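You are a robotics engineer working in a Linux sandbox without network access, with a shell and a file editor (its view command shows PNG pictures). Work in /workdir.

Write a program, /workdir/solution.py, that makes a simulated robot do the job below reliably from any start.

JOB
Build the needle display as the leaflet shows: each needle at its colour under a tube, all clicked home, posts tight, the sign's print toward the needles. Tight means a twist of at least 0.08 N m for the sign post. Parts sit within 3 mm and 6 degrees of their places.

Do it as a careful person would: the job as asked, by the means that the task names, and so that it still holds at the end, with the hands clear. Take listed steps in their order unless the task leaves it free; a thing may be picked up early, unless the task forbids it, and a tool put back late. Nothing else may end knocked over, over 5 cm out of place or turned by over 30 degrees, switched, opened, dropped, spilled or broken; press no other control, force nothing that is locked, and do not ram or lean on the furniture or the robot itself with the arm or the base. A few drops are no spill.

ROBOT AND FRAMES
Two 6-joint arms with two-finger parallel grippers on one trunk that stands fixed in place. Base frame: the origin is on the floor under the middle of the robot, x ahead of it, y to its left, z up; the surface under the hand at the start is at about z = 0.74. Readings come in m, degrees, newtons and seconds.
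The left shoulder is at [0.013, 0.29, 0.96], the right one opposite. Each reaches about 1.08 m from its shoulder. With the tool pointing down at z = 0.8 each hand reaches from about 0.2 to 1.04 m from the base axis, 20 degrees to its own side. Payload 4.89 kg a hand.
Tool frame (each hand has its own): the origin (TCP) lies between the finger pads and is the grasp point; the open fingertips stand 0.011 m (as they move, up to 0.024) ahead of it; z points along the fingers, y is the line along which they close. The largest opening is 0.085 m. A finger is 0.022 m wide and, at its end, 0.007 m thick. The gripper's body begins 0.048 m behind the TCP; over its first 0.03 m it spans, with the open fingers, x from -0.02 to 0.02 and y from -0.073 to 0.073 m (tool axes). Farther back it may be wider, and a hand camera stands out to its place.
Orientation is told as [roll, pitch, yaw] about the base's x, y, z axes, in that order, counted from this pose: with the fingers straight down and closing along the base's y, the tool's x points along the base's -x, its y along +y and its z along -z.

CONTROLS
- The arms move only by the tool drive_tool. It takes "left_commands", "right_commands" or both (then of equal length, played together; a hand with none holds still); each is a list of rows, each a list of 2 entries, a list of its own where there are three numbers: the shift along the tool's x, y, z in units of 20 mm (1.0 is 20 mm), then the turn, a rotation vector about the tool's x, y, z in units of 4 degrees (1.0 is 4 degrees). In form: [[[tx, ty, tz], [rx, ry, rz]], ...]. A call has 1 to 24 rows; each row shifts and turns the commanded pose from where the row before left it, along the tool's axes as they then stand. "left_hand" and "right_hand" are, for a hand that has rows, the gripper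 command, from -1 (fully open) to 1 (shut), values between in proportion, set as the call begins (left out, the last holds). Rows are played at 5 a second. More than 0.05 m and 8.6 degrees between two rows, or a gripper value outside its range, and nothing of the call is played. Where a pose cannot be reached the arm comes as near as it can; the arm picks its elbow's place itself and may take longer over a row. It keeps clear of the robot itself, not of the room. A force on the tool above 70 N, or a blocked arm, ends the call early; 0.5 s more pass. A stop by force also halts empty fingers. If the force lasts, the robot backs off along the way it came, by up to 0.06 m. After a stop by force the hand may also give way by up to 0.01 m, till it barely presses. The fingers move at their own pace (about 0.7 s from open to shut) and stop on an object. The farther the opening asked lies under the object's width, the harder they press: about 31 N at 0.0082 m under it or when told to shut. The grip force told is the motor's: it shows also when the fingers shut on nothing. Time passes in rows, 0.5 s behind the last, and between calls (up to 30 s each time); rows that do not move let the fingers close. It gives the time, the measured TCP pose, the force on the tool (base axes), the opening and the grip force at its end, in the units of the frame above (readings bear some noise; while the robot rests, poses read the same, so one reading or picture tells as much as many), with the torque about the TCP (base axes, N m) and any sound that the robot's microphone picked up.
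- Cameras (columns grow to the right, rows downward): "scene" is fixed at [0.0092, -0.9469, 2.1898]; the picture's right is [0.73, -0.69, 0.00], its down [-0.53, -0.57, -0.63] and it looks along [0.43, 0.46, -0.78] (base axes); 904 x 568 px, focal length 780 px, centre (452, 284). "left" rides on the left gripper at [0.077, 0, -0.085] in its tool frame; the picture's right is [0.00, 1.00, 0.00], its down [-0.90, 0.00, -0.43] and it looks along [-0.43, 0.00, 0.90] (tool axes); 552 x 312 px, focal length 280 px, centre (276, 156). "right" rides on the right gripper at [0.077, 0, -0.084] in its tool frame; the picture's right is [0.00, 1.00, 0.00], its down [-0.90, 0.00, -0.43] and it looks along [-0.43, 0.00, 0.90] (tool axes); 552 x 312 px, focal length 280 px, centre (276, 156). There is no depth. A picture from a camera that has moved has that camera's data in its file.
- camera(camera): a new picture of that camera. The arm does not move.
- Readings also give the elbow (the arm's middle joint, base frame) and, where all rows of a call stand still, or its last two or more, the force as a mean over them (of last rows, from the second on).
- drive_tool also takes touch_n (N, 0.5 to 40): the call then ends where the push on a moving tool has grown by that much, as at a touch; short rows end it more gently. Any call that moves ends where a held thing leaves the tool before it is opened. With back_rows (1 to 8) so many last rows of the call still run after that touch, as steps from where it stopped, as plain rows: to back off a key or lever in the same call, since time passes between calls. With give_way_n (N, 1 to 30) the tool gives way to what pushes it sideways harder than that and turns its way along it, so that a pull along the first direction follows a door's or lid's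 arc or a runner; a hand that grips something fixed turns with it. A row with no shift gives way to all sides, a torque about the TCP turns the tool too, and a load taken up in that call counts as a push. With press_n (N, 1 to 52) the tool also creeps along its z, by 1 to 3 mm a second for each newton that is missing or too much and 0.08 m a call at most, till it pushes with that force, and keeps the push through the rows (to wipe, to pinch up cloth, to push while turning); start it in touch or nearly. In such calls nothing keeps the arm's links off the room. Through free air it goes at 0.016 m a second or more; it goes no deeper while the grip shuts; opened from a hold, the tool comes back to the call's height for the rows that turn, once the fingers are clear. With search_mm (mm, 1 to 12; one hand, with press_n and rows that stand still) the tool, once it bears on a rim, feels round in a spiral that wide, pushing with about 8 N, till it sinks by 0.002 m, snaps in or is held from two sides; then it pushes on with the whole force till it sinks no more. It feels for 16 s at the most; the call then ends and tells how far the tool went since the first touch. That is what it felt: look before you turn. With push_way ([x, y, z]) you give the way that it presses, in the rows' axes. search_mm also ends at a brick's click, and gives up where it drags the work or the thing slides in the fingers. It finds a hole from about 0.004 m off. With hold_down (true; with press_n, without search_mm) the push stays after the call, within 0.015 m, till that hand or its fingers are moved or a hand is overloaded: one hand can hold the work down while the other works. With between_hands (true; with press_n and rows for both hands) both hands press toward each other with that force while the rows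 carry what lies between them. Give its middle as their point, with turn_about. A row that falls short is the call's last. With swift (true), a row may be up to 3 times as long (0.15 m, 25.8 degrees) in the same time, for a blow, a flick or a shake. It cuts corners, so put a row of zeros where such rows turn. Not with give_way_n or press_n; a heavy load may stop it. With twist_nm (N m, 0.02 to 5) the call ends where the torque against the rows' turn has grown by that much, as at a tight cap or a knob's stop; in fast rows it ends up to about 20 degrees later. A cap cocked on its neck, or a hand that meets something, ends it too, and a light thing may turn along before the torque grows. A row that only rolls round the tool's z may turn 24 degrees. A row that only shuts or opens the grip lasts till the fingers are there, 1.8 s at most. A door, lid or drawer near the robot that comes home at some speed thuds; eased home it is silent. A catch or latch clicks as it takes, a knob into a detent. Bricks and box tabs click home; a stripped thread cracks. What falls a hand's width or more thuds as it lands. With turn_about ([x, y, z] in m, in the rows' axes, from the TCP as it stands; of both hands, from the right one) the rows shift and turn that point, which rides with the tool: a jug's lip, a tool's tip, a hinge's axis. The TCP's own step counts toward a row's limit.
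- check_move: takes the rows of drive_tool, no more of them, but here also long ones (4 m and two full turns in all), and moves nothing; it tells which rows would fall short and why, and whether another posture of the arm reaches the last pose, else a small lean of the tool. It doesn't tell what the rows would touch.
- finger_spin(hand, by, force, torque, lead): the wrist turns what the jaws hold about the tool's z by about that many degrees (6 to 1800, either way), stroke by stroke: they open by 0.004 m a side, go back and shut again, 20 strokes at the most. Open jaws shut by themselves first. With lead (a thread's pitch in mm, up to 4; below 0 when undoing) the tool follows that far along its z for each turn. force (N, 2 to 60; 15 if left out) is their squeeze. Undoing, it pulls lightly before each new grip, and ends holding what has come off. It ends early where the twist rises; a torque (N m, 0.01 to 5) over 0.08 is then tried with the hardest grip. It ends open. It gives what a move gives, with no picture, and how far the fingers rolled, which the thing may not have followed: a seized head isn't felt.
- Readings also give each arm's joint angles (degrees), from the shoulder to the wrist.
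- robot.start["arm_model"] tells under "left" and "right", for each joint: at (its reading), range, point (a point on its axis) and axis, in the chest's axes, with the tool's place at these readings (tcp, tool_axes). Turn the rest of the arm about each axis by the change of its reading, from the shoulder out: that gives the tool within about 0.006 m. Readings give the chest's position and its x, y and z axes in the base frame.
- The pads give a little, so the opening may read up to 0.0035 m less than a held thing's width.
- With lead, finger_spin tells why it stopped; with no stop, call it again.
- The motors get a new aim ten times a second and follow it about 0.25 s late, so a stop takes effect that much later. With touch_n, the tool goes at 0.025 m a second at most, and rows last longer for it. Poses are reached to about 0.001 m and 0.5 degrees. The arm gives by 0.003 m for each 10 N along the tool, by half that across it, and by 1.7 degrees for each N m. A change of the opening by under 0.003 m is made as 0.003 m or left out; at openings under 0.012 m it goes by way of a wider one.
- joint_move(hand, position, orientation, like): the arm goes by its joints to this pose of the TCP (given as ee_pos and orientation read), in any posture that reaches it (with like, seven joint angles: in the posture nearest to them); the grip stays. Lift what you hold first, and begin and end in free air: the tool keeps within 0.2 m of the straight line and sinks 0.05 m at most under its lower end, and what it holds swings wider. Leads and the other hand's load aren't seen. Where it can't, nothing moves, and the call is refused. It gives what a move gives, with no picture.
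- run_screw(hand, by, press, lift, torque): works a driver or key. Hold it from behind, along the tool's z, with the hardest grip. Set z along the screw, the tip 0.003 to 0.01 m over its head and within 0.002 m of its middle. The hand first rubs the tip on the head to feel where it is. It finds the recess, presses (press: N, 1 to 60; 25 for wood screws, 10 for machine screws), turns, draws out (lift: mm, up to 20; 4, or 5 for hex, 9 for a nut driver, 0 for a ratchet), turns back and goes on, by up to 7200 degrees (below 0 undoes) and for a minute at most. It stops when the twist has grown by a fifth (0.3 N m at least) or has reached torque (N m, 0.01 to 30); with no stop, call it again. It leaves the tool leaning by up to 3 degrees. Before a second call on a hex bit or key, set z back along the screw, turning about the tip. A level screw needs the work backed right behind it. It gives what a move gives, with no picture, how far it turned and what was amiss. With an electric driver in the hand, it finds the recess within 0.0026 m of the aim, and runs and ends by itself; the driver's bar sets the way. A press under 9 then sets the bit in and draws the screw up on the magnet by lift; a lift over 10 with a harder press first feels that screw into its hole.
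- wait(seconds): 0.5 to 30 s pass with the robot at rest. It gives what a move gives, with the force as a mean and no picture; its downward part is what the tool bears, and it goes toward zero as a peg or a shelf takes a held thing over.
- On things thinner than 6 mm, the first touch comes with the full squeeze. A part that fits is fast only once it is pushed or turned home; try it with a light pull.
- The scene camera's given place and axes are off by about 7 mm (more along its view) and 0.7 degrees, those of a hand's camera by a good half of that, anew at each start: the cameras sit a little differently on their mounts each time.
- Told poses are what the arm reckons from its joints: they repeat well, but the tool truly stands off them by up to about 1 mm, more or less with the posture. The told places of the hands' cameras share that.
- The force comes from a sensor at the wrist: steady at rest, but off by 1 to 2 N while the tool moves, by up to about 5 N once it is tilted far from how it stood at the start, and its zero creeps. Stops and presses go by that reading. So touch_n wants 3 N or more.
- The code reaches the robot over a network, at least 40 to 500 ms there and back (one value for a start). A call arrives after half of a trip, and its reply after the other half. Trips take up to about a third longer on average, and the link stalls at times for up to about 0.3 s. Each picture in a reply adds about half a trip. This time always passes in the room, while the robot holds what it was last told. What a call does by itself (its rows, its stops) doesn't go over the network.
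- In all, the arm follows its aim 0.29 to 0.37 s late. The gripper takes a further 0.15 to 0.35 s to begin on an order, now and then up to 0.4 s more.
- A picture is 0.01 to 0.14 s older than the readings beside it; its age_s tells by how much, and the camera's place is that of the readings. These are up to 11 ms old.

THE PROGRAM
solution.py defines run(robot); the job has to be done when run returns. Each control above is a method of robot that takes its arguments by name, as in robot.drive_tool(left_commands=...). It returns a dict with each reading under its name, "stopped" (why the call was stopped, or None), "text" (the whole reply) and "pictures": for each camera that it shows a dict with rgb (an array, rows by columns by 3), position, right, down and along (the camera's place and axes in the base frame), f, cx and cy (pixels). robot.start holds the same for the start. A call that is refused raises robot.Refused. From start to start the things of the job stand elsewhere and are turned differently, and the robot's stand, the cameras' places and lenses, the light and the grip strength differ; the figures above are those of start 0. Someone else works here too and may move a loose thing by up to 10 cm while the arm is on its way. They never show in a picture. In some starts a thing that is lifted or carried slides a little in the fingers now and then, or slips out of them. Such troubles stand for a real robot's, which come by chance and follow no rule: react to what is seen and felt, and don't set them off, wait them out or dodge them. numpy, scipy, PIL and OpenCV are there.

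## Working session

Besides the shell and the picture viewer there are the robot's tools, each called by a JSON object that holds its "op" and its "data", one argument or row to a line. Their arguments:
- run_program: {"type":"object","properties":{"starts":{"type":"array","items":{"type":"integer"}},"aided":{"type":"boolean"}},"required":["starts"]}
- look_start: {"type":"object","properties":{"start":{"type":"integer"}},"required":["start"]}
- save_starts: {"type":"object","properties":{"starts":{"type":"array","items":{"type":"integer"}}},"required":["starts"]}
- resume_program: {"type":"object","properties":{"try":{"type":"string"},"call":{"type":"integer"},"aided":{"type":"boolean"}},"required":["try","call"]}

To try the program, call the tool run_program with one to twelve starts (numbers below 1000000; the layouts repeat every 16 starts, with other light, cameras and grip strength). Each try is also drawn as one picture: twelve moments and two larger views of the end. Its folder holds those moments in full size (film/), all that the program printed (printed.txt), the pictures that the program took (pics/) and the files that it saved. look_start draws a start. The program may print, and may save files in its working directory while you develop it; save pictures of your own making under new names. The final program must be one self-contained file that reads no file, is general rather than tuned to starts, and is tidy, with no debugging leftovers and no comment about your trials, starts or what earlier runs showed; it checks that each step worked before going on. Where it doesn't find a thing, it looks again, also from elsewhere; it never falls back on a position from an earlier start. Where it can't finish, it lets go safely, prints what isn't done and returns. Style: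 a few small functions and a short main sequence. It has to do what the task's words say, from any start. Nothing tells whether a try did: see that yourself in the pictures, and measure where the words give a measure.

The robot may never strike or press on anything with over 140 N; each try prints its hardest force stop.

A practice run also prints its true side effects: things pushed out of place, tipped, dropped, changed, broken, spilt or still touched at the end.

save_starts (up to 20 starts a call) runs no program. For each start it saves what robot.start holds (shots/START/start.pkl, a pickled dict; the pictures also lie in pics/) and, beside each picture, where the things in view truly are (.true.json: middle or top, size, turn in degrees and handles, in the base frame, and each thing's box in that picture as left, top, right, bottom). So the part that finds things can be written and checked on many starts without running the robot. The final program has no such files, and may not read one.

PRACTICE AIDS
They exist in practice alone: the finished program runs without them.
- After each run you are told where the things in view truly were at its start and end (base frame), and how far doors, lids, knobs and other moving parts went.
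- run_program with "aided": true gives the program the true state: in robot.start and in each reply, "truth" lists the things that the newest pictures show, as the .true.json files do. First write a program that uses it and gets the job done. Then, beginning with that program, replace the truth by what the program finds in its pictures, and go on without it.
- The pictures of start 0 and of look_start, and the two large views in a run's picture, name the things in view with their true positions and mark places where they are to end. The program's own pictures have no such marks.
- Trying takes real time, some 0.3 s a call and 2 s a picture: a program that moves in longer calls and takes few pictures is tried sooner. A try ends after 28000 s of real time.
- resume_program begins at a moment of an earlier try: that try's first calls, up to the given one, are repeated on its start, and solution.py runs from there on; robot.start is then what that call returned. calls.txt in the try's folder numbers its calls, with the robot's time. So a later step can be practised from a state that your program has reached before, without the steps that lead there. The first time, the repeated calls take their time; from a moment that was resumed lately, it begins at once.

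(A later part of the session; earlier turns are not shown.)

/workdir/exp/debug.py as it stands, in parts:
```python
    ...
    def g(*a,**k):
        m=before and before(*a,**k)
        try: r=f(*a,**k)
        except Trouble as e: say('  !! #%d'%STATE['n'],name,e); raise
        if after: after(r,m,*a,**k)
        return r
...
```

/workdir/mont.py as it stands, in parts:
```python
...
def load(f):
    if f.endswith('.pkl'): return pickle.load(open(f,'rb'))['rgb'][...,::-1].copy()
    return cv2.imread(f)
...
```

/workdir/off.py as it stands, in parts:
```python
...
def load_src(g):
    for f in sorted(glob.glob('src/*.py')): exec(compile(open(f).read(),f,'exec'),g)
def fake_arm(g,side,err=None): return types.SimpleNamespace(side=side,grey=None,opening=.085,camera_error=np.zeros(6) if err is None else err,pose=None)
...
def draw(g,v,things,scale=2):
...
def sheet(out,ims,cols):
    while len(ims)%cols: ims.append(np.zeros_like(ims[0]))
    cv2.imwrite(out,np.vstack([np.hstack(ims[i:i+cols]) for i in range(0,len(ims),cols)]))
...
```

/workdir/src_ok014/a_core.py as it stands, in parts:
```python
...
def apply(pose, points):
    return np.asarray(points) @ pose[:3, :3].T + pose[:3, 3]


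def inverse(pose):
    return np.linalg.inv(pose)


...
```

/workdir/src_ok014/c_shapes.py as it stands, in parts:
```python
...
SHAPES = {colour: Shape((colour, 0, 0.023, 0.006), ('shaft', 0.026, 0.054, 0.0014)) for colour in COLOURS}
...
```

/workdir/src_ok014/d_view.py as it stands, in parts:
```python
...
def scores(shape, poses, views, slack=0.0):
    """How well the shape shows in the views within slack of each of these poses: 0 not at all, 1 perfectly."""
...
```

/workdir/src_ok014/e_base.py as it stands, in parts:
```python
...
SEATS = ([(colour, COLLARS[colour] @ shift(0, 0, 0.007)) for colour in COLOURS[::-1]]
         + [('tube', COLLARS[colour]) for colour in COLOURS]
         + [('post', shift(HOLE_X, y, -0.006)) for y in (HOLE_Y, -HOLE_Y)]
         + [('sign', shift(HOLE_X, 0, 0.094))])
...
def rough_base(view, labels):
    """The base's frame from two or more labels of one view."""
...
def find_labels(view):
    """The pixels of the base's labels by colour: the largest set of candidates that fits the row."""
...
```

```bash
cd /workdir; cat >> off.py <<'E'
def shot_view(g,e):
    a=fake_arm(g,e['side'],e['err']); a.pose=e['pose']; a.opening=e['opening']; a.grey=e['grey']; v=g['View'](e['picture'],a)
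    v.things=[g['Thing'](k,p,g['Shape'](*pc) if k in('board','studs') else None) for k,p,pc in e['things']]
    v.held=e['held'] and g['Thing'](e['held'][0],e['pose']@e['held'][1]); v.e=e; return v
E
python3 - <<'E'
from off import *
G=globals(); load_src(G)
S=pickle.load(open('runs/014_start31/shots.pkl','rb')); ims=[]
for e in S:
    if not e['held']: continue
    v=shot_view(G,e); base=rough_base(v,find_labels(v)); n=sum(1 for t in v.things if t.kind not in('base','collar','board','studs','leaflet') and abs(apply(inverse(base),t.pose[:3,3])[0]-.04)<.03 and abs(apply(inverse(base),t.pose[:3,3])[1])<.17)
    o=['%s%3.0f'%('*' if i<n else ' ',100*scores(SHAPES[k],[base@s],[v])[0]) for i,(k,s) in enumerate(SEATS)]
    print('%6s'%e['held'][0],''.join(o),'held %.2f'%scores(v.held.shape,[v.held.pose],[v])[0])
    if n in (3,6,8,11,14,16): ims.append(draw(G,v,[v.held],1.3))
sheet('view/p.png',ims,2)
E
```

```text
orange    0   1   0   0   1   5   0   0  -6  -3   2   1   0  -5   0   3 -10 held 0.35
purple * 32  -1   1   1   2   4   0   1  -4  -4   2   2  -1  -5   0   3  -4 held 0.16
  blue * 17* 13  -1   2   2   3  -0   1  -2  -4   5  -7  -1  -3  -4  -4  -2 held 0.38
 green * 29* 12* 13  -1   1   3   2  -0  -4  -4  -5  -1  -4  -2   3   4   3 held 0.34
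yellow * 32* 15* 16* 20  -1   1   6  -4  -2 -12   3  -1   1  -2  -1  -1  -0 held 0.34
  pink *  0* 15* 14* 20* 20  -1   4   2  -1  -2   5   1  -1  -9  -1   0   3 held 0.31
 white *  0* 23* 35* 35* 32* 20   2  -1  -1  -2   1  -1  -1   5  -2   0   7 held -0.06
  tube * 28* 16* 16* 19* 21* 14*  2  -3   1  -4   1  -0  -6 -12   2  -4   5 held 0.21
  tube * 29* 14* 18* 20* 21* 18*  6* 26  -6  -2   0  -2  -5  -8  -0  -4   3 held 0.22
  tube * 39* 17* 15* 22*  0* 13* -2* 38* 16   5   1   2  -1  -2  -5  -2   4 held 0.07
  tube * 25* 15* 15*  5* 14* 15*  1* 42* 26*  5  10   1  -1  -2  -0   5   1 held 0.07
  tube * 21* 17*  9* 14* 13* 20*  8* 44* 34* 18*  8   2   0  -2   1   0  -1 held 0.15
  tube * 20*  5* 10* 10* 15* 19*  4* 17* 34* 28* 24* 19  -2  -8   2   2  -1 held 0.11
  tube * 20*  6*  9* 11* 13* 20* -1* 11* 31* 32* 23* 14* 12  -7  -0  -1   0 held 0.13
  post * 14* 14* 14* 13* 12*  6*  7* 27*-12* 13* 32* 26* 23*  5   3   2   4 held 0.24
  post * 15*  0* 14* 15* 15* 25*  3* 17* 37* 32* 31* 31*  8* 26*  3  12  -2 held 0.31
  sign * 14*  9* 13* -0* 12* 23*  5* 47* 35* 23* -0* 23* 31* 42* 19* 22   1 held 0.08
```

View /workdir/view/p.png

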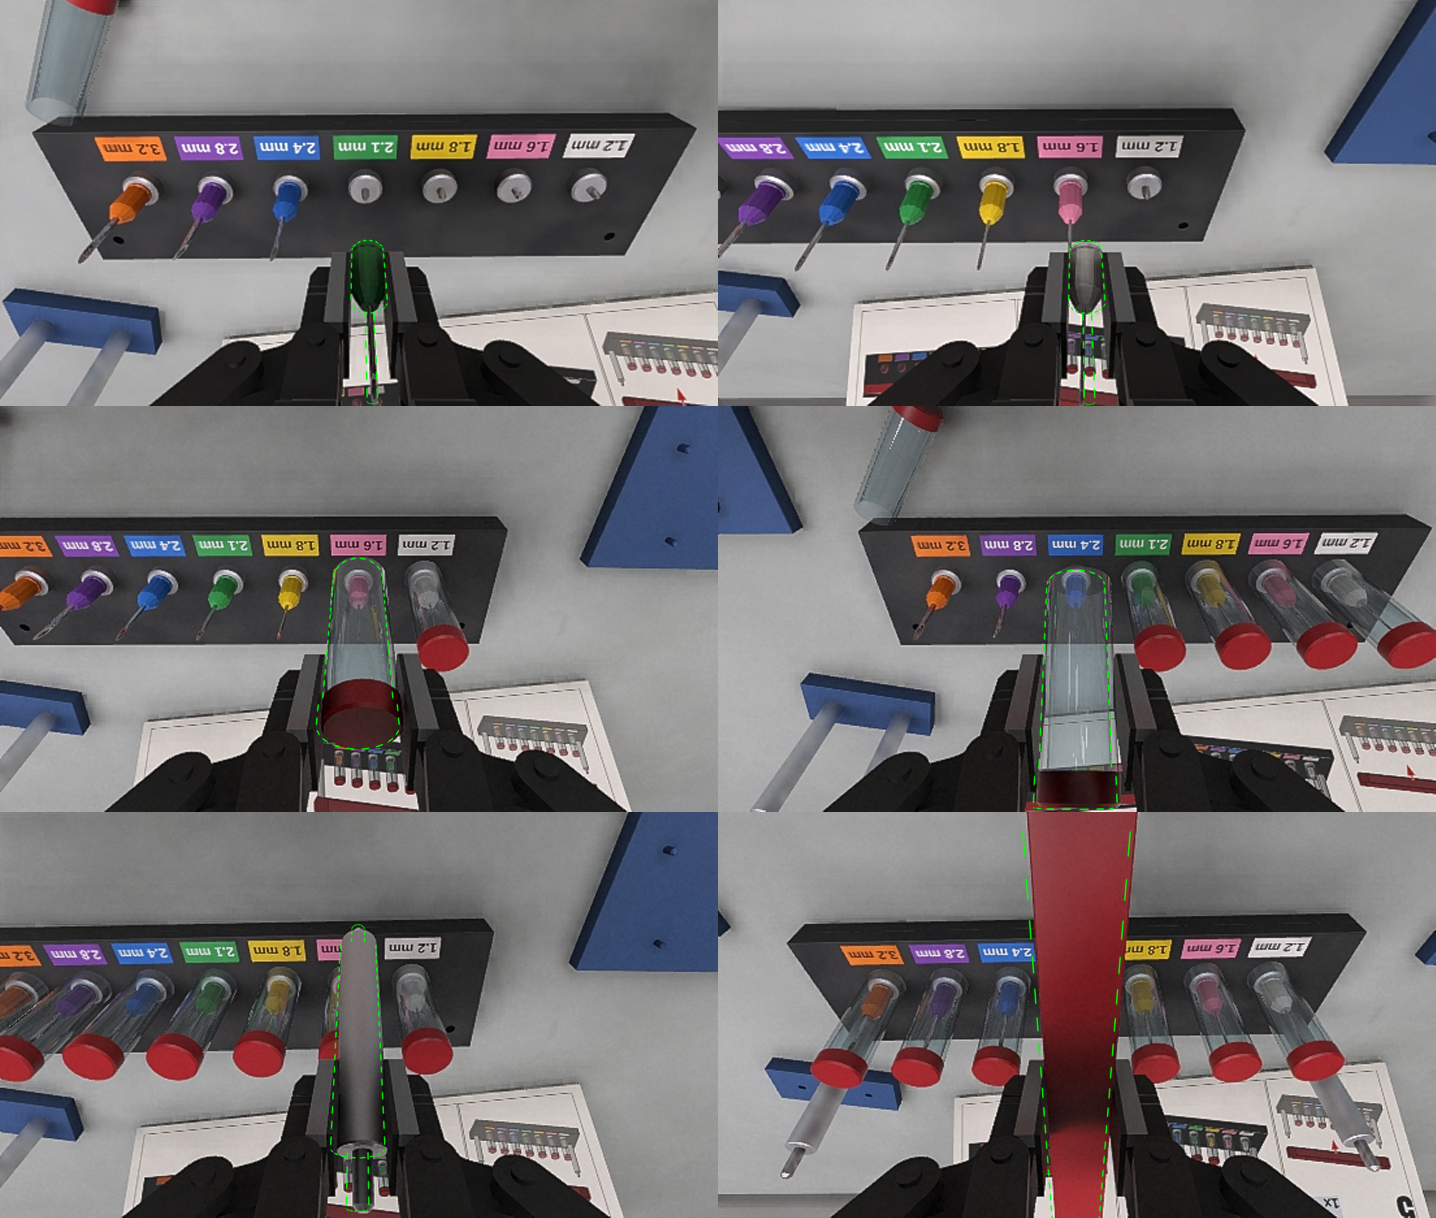

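```bash
cd /workdir && ls && wc -l src/*.py && cat src/a_core.py src/b_arm.py src/c_shapes.py
```

```text
body.py
build.sh
exp
f1.py
geo.py
lib0.py
mont.py
ns
off.py
old
p1.py
par.sh
pics
runs
shots
solution.py
src
src_ok014
start0
sv
t1.py
t10.py
t11.py
t12.py
t13.py
t14.py
t2.py
t3.py
t4.py
t5.py
t6.py
t7.py
t8.py
t9.py
view
   71 src/a_core.py
   84 src/b_arm.py
   97 src/c_shapes.py
  139 src/d_view.py
  100 src/e_base.py
  177 src/f_find.py
  138 src/g_bench.py
  133 src/h_pick.py
  184 src/i_job.py
 1123 total
"""Builds the needle display: needles, cover tubes, sign posts and the sign, in the leaflet's order."""
import collections
import itertools

import cv2
import numpy as np
from scipy import ndimage
from scipy.optimize import least_squares
from scipy.spatial.transform import Rotation

# Lengths are in metres, angles in degrees, forces in newtons.
TABLE = 0.74
UP = np.array([0.0, 0.0, 1.0])
DOWN = np.diag([-1.0, 1.0, -1.0, 1.0])      # the tool's pose with the fingers straight down


class Trouble(Exception):
    """A step did not work out."""


# ---------------------------------------------------------------- poses

def unit(v):
    return v / np.linalg.norm(v, axis=-1, keepdims=True)


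def shift(*offset):
    pose = np.eye(4)
    pose[:3, 3] = np.ravel(offset)
    return pose


def turn(axes, angles):
    pose = np.eye(4)
    pose[:3, :3] = Rotation.from_euler(axes, angles, degrees=True).as_matrix()
    return pose


def spin(vector):
    pose = np.eye(4)
    pose[:3, :3] = Rotation.from_rotvec(vector).as_matrix()
    return pose


def along(foot, axis):
    """A frame at foot whose z is axis and whose y is level."""
    x, y, z = unit(np.asarray(axis, float))
    return shift(foot) @ turn('yz', [np.degrees(np.arccos(np.clip(z, -1, 1))), np.degrees(np.arctan2(y, x))])


def apply(pose, points):
    return np.asarray(points) @ pose[:3, :3].T + pose[:3, 3]


def inverse(pose):
    return np.linalg.inv(pose)


def apart(a, b):
    """The distance and the angle between two poses."""
    angle = Rotation.from_matrix(a[:3, :3].T @ b[:3, :3]).magnitude()
    return np.linalg.norm(a[:3, 3] - b[:3, 3]), np.degrees(angle)


def line(a, b, step=0.04, step_angle=8.0):
    """Evenly spaced poses from a (left out) to b."""
    distance, angle = apart(a, b)
    count = max(1, int(np.ceil(max(distance / step, angle / step_angle))))
    vector = Rotation.from_matrix(a[:3, :3].T @ b[:3, :3]).as_rotvec()
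    return [shift((b - a)[:3, 3] * t) @ a @ spin(vector * t) for t in np.arange(1, count + 1) / count]


# ---------------------------------------------------------------- the arms

SHOULDER = np.array([0.06, -0.42, 0.96])    # of the right arm; the left arm is its mirror image
UPPER_ARM, FOREARM, SIDE_STEP, WRIST, HAND = 0.425, 0.392, 0.134, 0.1, 0.242
JOINT_LOW = np.array([-100, -60, 16, -55, 22, -170])
JOINT_HIGH = np.array([100, 105, 155, 200, 158, 170])
FULL_OPENING = 0.0852


class Arm:
    """One arm with its gripper and its hand camera."""

    def __init__(self, robot, side):
        self.robot, self.side = robot, side
        self.mirror = np.diag([1.0, 1.0 if side == 'right' else -1.0, 1.0, 1.0])
        self.camera_error, self.grey = np.zeros(6), None
        self.held = None
        self.read(robot.start)

    def read(self, reply):
        self.reply = reply
        self.pose = shift(reply[self.side + '_ee_pos']) @ turn('xyz', reply[self.side + '_orientation']) @ DOWN
        self.angles = np.delete(reply[self.side + '_joint angles'], 2)
        self.opening = reply[self.side + '_finger_gap']
        self.force, self.torque = (np.array(reply[self.side + name]) for name in ('_wrist_force', '_wrist_torque'))
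        return reply

    def joints(self, pose):
        """The joint angles for a tool pose, elbow up; None where it is out of comfortable reach."""
        x, _, z, tcp = (self.mirror @ pose)[:3].T
        centre = tcp - HAND * z - SHOULDER
        pan = np.arctan2(centre[1], centre[0]) - np.arcsin(min(1.0, SIDE_STEP / np.hypot(*centre[:2])))
        out, across = np.array([np.cos(pan), np.sin(pan), 0]), np.array([-np.sin(pan), np.cos(pan), 0])
        link = unit(np.cross(z, across))
        radius, height = (centre - WRIST * link) @ out, centre[2] - WRIST * link[2]
        bend = np.arccos(np.clip((radius ** 2 + height ** 2 - UPPER_ARM ** 2 - FOREARM ** 2)
                                 / (2 * UPPER_ARM * FOREARM), -1, 1))
        lift = np.arctan2(radius, height) - np.arctan2(FOREARM * np.sin(bend), UPPER_ARM + FOREARM * np.cos(bend))
        angles = np.degrees([pan, lift, bend, lift + bend + np.arctan2(link[2], link @ out),
                             np.arccos(z @ across), np.arctan2(np.cross(x, link) @ z, -link @ x)])
        return angles if np.all((JOINT_LOW < angles) & (angles < JOINT_HIGH)) else None

    def skeleton(self, angles):
        """The tool pose and the chain of points from the elbow to the wrist for these joint angles."""
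        pan, lift, bend, pitch, swing, roll = angles
        frames = [shift(SHOULDER) @ turn('yz', [lift, pan]) @ shift(0, 0, UPPER_ARM)]
        frames.append(frames[-1] @ turn('y', bend) @ shift(0, 0, FOREARM))
        frames.append(frames[-1] @ turn('y', -pitch) @ shift(0, SIDE_STEP, 0))
        frames.append(frames[-1] @ shift(WRIST, 0, 0))
        tool = frames[-1] @ turn('x', 90 - swing) @ DOWN @ turn('z', roll) @ shift(0, 0, HAND)
        return self.mirror @ tool @ self.mirror, np.array([(self.mirror @ f)[:3, 3] for f in frames])

    def drive(self, poses, opening=None, **options):
        """Plays a path of tool poses; stops at the first call that ends early."""
        steps = [inverse(a) @ b for a, b in zip([self.pose] + poses, poses)]
        rows = [[list(s[:3, 3] / 0.02), list(Rotation.from_matrix(s[:3, :3]).as_rotvec(degrees=True) / 4)]
                for s in steps]
        if opening is not None:
            options[self.side + '_hand'] = float(np.clip(1 - 2 * opening / FULL_OPENING, -1, 1))
        for first in range(0, len(rows), 24):
            reply = self.read(self.robot.drive_tool(**{self.side + '_commands': rows[first:first + 24]}, **options))
            if reply['stopped']:
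                break
        return reply

    def move(self, pose, step=0.04, **options):
        return self.drive(line(self.pose, pose, step), **options)

    def settle(self, pose, within=0.0005):
        """Moves to a pose and corrects what the joints fall short."""
        for _ in range(4):
            self.move(pose, 0.015)
            distance, angle = apart(self.pose, pose)
            if distance < within and angle < 0.4:
                break

    def grip(self, opening):
        return self.drive([self.pose], opening)

    def look(self):
        self.shot = self.robot.camera(camera=self.side)
        return View(self.shot['pictures'][self.side], self)



# ---------------------------------------------------------------- shapes

def rim(bottom, top, *half):
    """Points along a prism's edges, each with its stretch of edge and the normals of its two faces."""
    if len(half) == 1:
        angles = np.linspace(0, 2 * np.pi, 16, endpoint=False)
        ring = 1.01 * half[0] * np.stack([np.cos(angles), np.sin(angles), 0 * angles], 1)
    else:
        ring = np.array([[1, -1, 0], [1, 1, 0], [-1, 1, 0], [-1, -1, 0]]) * [*half, 0]
    faces, rows = unit(np.cross(np.roll(ring, -1, 0) - ring, UP)), []
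    spacing = max(0.005, max(half) / 20)
    for corner, following, face, before in zip(ring, np.roll(ring, -1, 0), faces, np.roll(faces, 1, 0)):
        for a, b, other in ((corner + bottom * UP, corner + top * UP, before),
                            (corner + bottom * UP, following + bottom * UP, -UP),
                            (corner + top * UP, following + top * UP, UP)):
            count = int(np.ceil(np.linalg.norm(b - a) / spacing))
            rows += [[a + (b - a) * (i + 0.5) / count, (b - a) / count, face, other] for i in range(count)]
    return np.array(rows).transpose(1, 0, 2)


class Shape:
    """Prisms stacked along z, each (paint, bottom, top, radius) or (paint, bottom, top, half x, half y).

    The first is the one that is easiest to see; its middle is the shape's anchor.
    """

    def __init__(self, *pieces):
        self.pieces = pieces
        self.paint, bottom, top, *half = pieces[0]
        self.anchor, self.half_length, self.radius = (bottom + top) / 2, (top - bottom) / 2, min(half)
        self.length = max(top for _, _, top, *_ in pieces)
        rims = [(paint, rim(*size)) for paint, *size in pieces]
        self.rims = [(paint, edges[:, self.distance(1.001 * edges[0]) > -1e-5]) for paint, edges in rims]
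        self.points = np.concatenate([edges[0] for _, edges in self.rims])

    def distance(self, points):
        """How far points, given in the shape's frame, are from it; negative inside."""
        nearest = np.inf
        for _, bottom, top, *half in self.pieces:
            flat = np.hypot(points[..., :1], points[..., 1:2]) if len(half) == 1 else np.abs(points[..., :2])
            gaps = np.concatenate([flat - half, np.abs(points[..., 2:] - (bottom + top) / 2) - (top - bottom) / 2], -1)
            nearest = np.minimum(nearest, np.linalg.norm(np.maximum(gaps, 0), axis=-1) + np.minimum(gaps.max(-1), 0))
        return nearest


COLOURS = ['white', 'pink', 'yellow', 'green', 'blue', 'purple', 'orange']
SHAPES = {colour: Shape((colour, 0, 0.023, 0.006), ('shaft', 0.026, 0.054, 0.0014)) for colour in COLOURS}
SHAPES['tube'] = Shape(('red', 0.0655, 0.075, 0.0122), ('glass', 0, 0.0655, 0.011))
SHAPES['post'] = Shape(('steel', 0.01, 0.104, 0.008), (None, 0, 0.01, 0.003), ('shaft', 0.104, 0.12, 0.003))
SHAPES['sign'] = Shape(('red', 0, 0.034, 0.01, 0.172))
SHAPES['leaflet'] = Shape((None, 0, 0.3, 0.02, 0.215))


class Thing:
    """Something on the table; a needle's kind is its colour."""

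    def __init__(self, kind, pose, shape=None, score=0.0):
        self.kind, self.pose, self.shape, self.score = kind, pose, shape or SHAPES[kind], score

    @property
    def anchor(self):
        return apply(self.pose, self.shape.anchor * UP)

    @property
    def standing(self):
        return self.pose[2, 2] > 0.95

    def distance(self, points):
        return self.shape.distance((points - self.pose[:3, 3]) @ self.pose[:3, :3])


def tip_reach(opening):
    """How far the fingertips stand ahead of the TCP."""
    return np.sqrt(0.057 ** 2 - (opening / 2 - 0.005) ** 2) - 0.034


def finger_points(opening):
    """Points on the surface of the finger on the tool's +y side."""
    profile = np.array([[0, -0.038], [0, 0], [0.007, 0], [0.0135, -0.006], [0.0135, -0.028], [0.03, -0.047]])
    profile = profile + [opening / 2, tip_reach(opening)]
    return np.array([[x, *(a + (b - a) * t)] for a, b in zip(profile, profile[1:])
                     for t in np.linspace(0, 1, int(np.linalg.norm(b - a) / 0.006) + 2)[1:]
                     for x in np.linspace(-0.011, 0.011, 4)])


def hand_spheres(opening):
    """Spheres (x, y, z, radius) in the tool's frame that together cover the gripper and its camera."""
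    knuckle = [opening / 2 + 0.021, tip_reach(opening) - 0.055]
    side = [[*point, 0] for point in finger_points(opening)]
    side += [[x, y, z, 0.012] for y, z in np.linspace(knuckle, [0.058, -0.075], 5) for x in (-0.007, 0.007)]
    side += [[0, 0.025, -0.072, 0.024]]
    middle = [[0, 0, -0.072, 0.024], [0.081, 0, -0.1, 0.024], [0.05, 0, -0.11, 0.02],
              [-0.043, 0, -0.095, 0.024], [-0.043, 0, -0.115, 0.024]]
    middle += [[0, 0, z, 0.044] for z in np.arange(-0.11, -0.26, -0.03)]
    return np.concatenate([side, np.array(side) * [1, -1, 1, 1], middle])
```

```bash
cd /workdir && cat src/d_view.py src/e_base.py
```

```text
# ---------------------------------------------------------------- pictures

# A tint is (red - green, blue - green, lightness) in logarithms, counted from the table's grey.
PAINTS = {'pink': (0.52, 0.25), 'yellow': (0.17, -1.3), 'green': (-0.86, -0.53), 'blue': (-0.69, 0.61),
          'purple': (0.49, 0.82), 'orange': (0.67, -0.82), 'red': (1.1, 0.08), 'board': (-0.24, 0.36),
          'glass': (-0.09, 0.035), 'steel': (-0.02, 0.07, -0.3), 'white': (0, 0, 0.6), 'shaft': (0, 0, -1.5)}


def likeness(tints, paint):
    """About 1 for this paint, 0 for the table, and less for what differs even more."""
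    tint = np.float32(PAINTS[paint])
    return 1 - np.log2(1 + np.linalg.norm(tints[..., :len(tint)] - tint, axis=-1) / np.linalg.norm(tint))


class View:
    """A picture with its camera's geometry, corrected by what the arm has learnt about its camera."""

    def __init__(self, picture, arm):
        self.rgb = picture['rgb'].astype(np.float32)
        if arm.grey is None:
            pixels = self.rgb.reshape(-1, 3)
            arm.grey = np.median(pixels[np.argsort(pixels.sum(1))[len(pixels) * 6 // 10:-len(pixels) // 8]], 0)
        self.rgb /= arm.grey
        red, green, blue = np.log(cv2.GaussianBlur(self.rgb, (0, 0), 0.7) + 0.04).transpose(2, 0, 1)
        self.tint = np.stack([red - green, blue - green, (red + green + blue) / 3], -1)
        table = (np.abs(self.tint) < [0.06, 0.06, 0.4]).all(-1)
        self.tint -= np.median(self.tint[table], 0) if table.mean() > 0.1 else 0
        self.focal, self.middle = picture['f'], np.array([picture['cx'], picture['cy']])
        self.told = shift(picture['position'])
        self.told[:3, :3] = Rotation.from_matrix(
            np.stack([picture['right'], picture['down'], picture['along']], 1)).as_matrix()
        self.correct(arm.camera_error)
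        self.maps, hidden = {}, np.zeros(red.shape, np.uint8)
        for side in (1, -1):
            finger = np.concatenate([finger_points(arm.opening), [[0.02, 0.07, -0.055], [0.02, 0.01, -0.055]]])
            outline = cv2.convexHull(np.int32(self.pixels(apply(arm.pose, finger * [1, side, 1]))))
            cv2.polylines(cv2.fillPoly(hidden, [outline], 1), [outline], True, 1, 10)
        self.tint[hidden > 0] = np.nan

    def correct(self, error):
        self.pose = self.told @ shift(error[:3]) @ spin(error[3:])
        self.eye = self.pose[:3, 3]

    def pixels(self, points):
        local = (np.asarray(points) - self.eye) @ self.pose[:3, :3]
        return local[..., :2] / np.maximum(local[..., 2:], 1e-3) * self.focal + self.middle

    def at_height(self, pixels, z):
        rays = (np.asarray(pixels, float) - self.middle) / self.focal @ self.pose[:3, :2].T + self.pose[:3, 2]
        return self.eye + rays * (z - self.eye[2]) / np.minimum(rays[..., 2:], -1e-3)

    def sample(self, image, points):
        """The image's values where these points show; nan outside it."""
        pixels = self.pixels(points)
        return ndimage.map_coordinates(image, [pixels[..., 1], pixels[..., 0]], order=1, cval=np.nan)

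    def shows(self, points):
        return np.isfinite(self.sample(self.tint[..., 0], np.atleast_2d(points)))

    def likeness(self, paint):
        if paint not in self.maps:
            self.maps[paint] = likeness(self.tint, paint)
        return self.maps[paint]


def contrast(view, paint, edges, poses, inside, outside):
    """For each pose, the summed contrast across a prism's outline, and the length of outline in view."""
    points, stretch, face, other = edges
    eyes = np.einsum('nji,nj->ni', poses[:, :3, :3], view.eye - poses[:, :3, 3])
    facing = [(points * normal).sum(1) - eyes @ normal.T for normal in (face, other)]
    pose, edge = np.nonzero(facing[0] * facing[1] < 0)
    rays = points[edge] - eyes[pose]
    outward, pixel = np.cross(stretch[edge], rays), np.linalg.norm(rays, axis=1, keepdims=True) / view.focal
    length = np.linalg.norm(outward, axis=1) / pixel[:, 0] ** 2 / view.focal
    outward = unit(outward * np.sign((outward * (face + other)[edge]).sum(1, keepdims=True)))
    steps = np.array([-np.maximum(inside, 1.4 * pixel), np.maximum(outside, 1.4 * pixel)]) * outward
    inner, outer = view.sample(view.likeness(paint),
                               (poses[pose, :3, :3] @ (rays + steps)[..., None])[..., 0] + view.eye)
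    value = np.tanh(2 * (inner - outer))
    seen = np.isfinite(value)
    return [np.bincount(pose[seen], w[seen], len(poses)) for w in (value * length, length)]


def scores(shape, poses, views, slack=0.0):
    """How well the shape shows in the views within slack of each of these poses: 0 not at all, 1 perfectly."""
    poses, parts = np.asarray(poses), []
    for (paint, edges), (_, _, _, *half) in zip(shape.rims, shape.pieces):
        if paint:
            total, length = np.sum([contrast(view, paint, edges, poses, min(slack, *half), slack)
                                    for view in views], 0)
            parts.append(total / (length + 20))
    sunk = TABLE - 0.0015 - (poses[:, 2, :3] @ shape.points.T).min(1) - poses[:, 2, 3]
    return np.mean(parts, 0) - 30 * sunk.clip(0)


def refine(thing, views, spread, rounds=14):
    """Fits a thing's pose to the views, searching about spread (x, y, z, three turns) far; gives its score."""
    random, scatter = np.random.default_rng(0), np.eye(6)
    for level in range(rounds):
        steps = random.multivariate_normal(np.zeros(6), scatter, 16)
        steps = np.concatenate([steps, -steps])
        fits = scores(thing.shape, nudged(thing, steps * spread), views, 1.5 * spread[0] * 0.8 ** level)
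        best = steps[np.argsort(fits)[-7:]]
        thing.pose = nudged(thing, best.mean(0, keepdims=True) * spread)[0]
        scatter = 0.55 * scatter + 0.35 * best.T @ best / len(best)
    thing.score = scores(thing.shape, [thing.pose], views)[0]
    return thing.score


def nudged(thing, steps):
    """The thing's poses after small shifts, and turns about its anchor."""
    poses, turns = np.tile(thing.pose, (len(steps), 1, 1)), Rotation.from_rotvec(steps[:, 3:], True).as_matrix()
    poses[:, :3, :3] = turns @ thing.pose[:3, :3]
    poses[:, :3, 3] = thing.anchor + steps[:, :3] + turns @ (thing.pose[:3, 3] - thing.anchor)
    return poses


def spots(views, paint, radius):
    """The places above the table where several views show a patch of this paint, the clearest first."""
    patches, found = [], []
    for view in views:
        size = 0.6 * radius * view.focal / (view.eye[2] - TABLE)
        image = np.nan_to_num(view.likeness(paint)).clip(-0.5, 1)
        patch = cv2.GaussianBlur(image, (0, 0), size) - cv2.GaussianBlur(image, (0, 0), 2.5 * size)
        patches.append(patch + 0 * view.tint[..., 0])
    for view, patch in zip(views, patches):
        peaks = np.argwhere((patch > 0.06) & (patch == ndimage.maximum_filter(np.nan_to_num(patch), 7)))
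        peaks = peaks[np.argsort(-patch[tuple(peaks.T)])[:40]]
        rays = view.at_height(peaks[:, None, ::-1], TABLE + np.arange(0.004, 0.1, 0.002)[:, None])
        values = np.array([other.sample(image, rays) for other, image in zip(views, patches)])
        strengths = (np.nansum(values, 0) - np.nan_to_num(values).max(0)) / np.isfinite(values).sum(0).clip(2)
        found += [(strength.max(), ray[strength.argmax()]) for strength, ray in zip(strengths, rays)]
    places = np.zeros((0, 3))
    for strength, point in sorted(found, key=lambda spot: -spot[0]):
        if strength > 0.03 and np.all(np.linalg.norm(places - point, axis=1) > 1.3 * radius):
            places = np.vstack([places, point])
    return places


# ---------------------------------------------------------------- the base

# The base's frame lies on its top, in the middle of the row of labels; x points to the collars.
BASE_TOP = TABLE + 0.025
LABELS = {colour: np.array([0.0, 0.042 * (3 - i), 0.0]) for i, colour in enumerate(COLOURS)}
LABEL_HALF = np.array([0.017, 0.007])
COLLAR_X, HOLE_X, HOLE_Y = 0.023, 0.0645, 0.158
SHAPES['base'] = Shape((None, -0.025, 0, 0.046, 0.175))
SHAPES['collar'] = Shape((None, 0, 0.007, 0.0098), (None, 0.007, 0.016, 0.0021))
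COLLARS = {colour: shift(LABELS[colour] + [COLLAR_X, 0, 0]) for colour in COLOURS}
SEATS = ([(colour, COLLARS[colour] @ shift(0, 0, 0.007)) for colour in COLOURS[::-1]]
         + [('tube', COLLARS[colour]) for colour in COLOURS]
         + [('post', shift(HOLE_X, y, -0.006)) for y in (HOLE_Y, -HOLE_Y)]
         + [('sign', shift(HOLE_X, 0, 0.094))])


def label_middle(view, middle, angle, colour):
    """The pixel of a label's middle, from the places of its four edges."""
    axes = turn('z', angle)[:3, :2].T
    channel, steps = view.rgb[..., colour.argmax()], np.linspace(0.003, -0.003, 25)
    for k in (0, 1):
        edges = []
        for sign in (1, -1):
            points = (middle + sign * (LABEL_HALF[k] + steps)[:, None, None] * axes[k]
                      + np.linspace(-0.75, 0.75, 21)[:, None] * LABEL_HALF[1 - k] * axes[1 - k])
            profile = view.sample(channel, points).mean(1)
            profile -= (colour.max() + profile[:4].mean()) / 2
            i = np.argmax(profile > 0)
            if i == 0:
                return None
            edges.append(np.interp(0, profile[i - 1:i + 1], steps[i - 1:i + 1]))
        middle = middle + axes[k] * (edges[0] - edges[1]) / 2
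    return view.pixels(middle)


def label_candidates(view):
    """The colours and middle pixels of all patches that have a label's size."""
    vivid, found = 2 * view.rgb.max(2) - view.rgb.min(2), []
    for level in (1.15, 0.95, 0.75, 1.35, 0.6):
        for outline in cv2.findContours(np.uint8(vivid > level), cv2.RETR_LIST, cv2.CHAIN_APPROX_NONE)[0]:
            if len(outline) < 30:
                continue
            flat = np.float32(view.at_height(outline[:, 0], BASE_TOP)[:, :2] * 1000)
            (x, y), (long, short), angle = cv2.minAreaRect(flat)
            if long < short:
                long, short, angle = short, long, angle + 90
            if 30 < long < 38 and 11 < short < 17 and cv2.contourArea(flat) > 0.78 * long * short:
                inside = cv2.fillPoly(np.zeros(vivid.shape, np.uint8), [outline], 1) > 0
                tint = np.median(view.tint[inside], 0)[:2]
                if np.isnan(tint).any():
                    continue
                colour = min(COLOURS, key=lambda name: np.linalg.norm(tint - PAINTS[name][:2]))
                pixel = label_middle(view, np.array([x / 1000, y / 1000, BASE_TOP]), angle,
                                     np.median(view.rgb[inside], 0))
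                if pixel is not None and all(np.linalg.norm(pixel - other) > 5 for _, other in found):
                    found.append((colour, pixel))
    return found


def rough_base(view, labels):
    """The base's frame from two or more labels of one view."""
    names = sorted(labels, key=COLOURS.index)
    places = view.at_height([labels[name] for name in names], BASE_TOP)
    x, y, _ = places[0] - places[-1]
    heading = turn('z', np.degrees(np.arctan2(-x, y)))
    return shift(np.mean(places - apply(heading, [LABELS[name] for name in names]), 0)) @ heading


def find_labels(view):
    """The pixels of the base's labels by colour: the largest set of candidates that fits the row."""
    candidates, best = label_candidates(view), {}
    for pair in map(dict, itertools.combinations(candidates, 2)):
        if len(pair) == 2:
            base = rough_base(view, pair)
            fitting = {colour: pixel for colour, pixel in candidates if np.linalg.norm(
                view.at_height(pixel, BASE_TOP) - apply(base, LABELS[colour])) < 0.008}
            best = max(best, fitting, key=len)
    return best if len(best) > 1 else {}


def calibrate(views):
    """The camera's mounting error and the base's frame that explain the labels in all views."""
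    sightings = [(view, labels) for view, labels in ((v, find_labels(v)) for v in views) if labels]
    if len(sightings) < 3:
        raise Trouble('the labels on the base are not in view')
    rough = rough_base(*max(sightings, key=lambda s: len(s[1])))

    def misfit(x):
        base, errors = rough @ shift(x[6:9]) @ spin(x[9] * UP), [x[:3] / 0.04, x[3:6] / 0.08, x[8:9] / 0.004]
        for view, labels in sightings:
            view.correct(x[:6])
            errors += [view.pixels(apply(base, LABELS[name])) - pixel for name, pixel in labels.items()]
        return np.concatenate(errors)

    fit = least_squares(misfit, np.zeros(10), x_scale=0.01, loss='soft_l1', f_scale=0.4)
    if np.abs(fit.fun).mean() > 0.4:
        raise Trouble('the views of the base do not agree')
    return fit.x[:6], rough @ shift(fit.x[6:9]) @ spin(fit.x[9] * UP)
```

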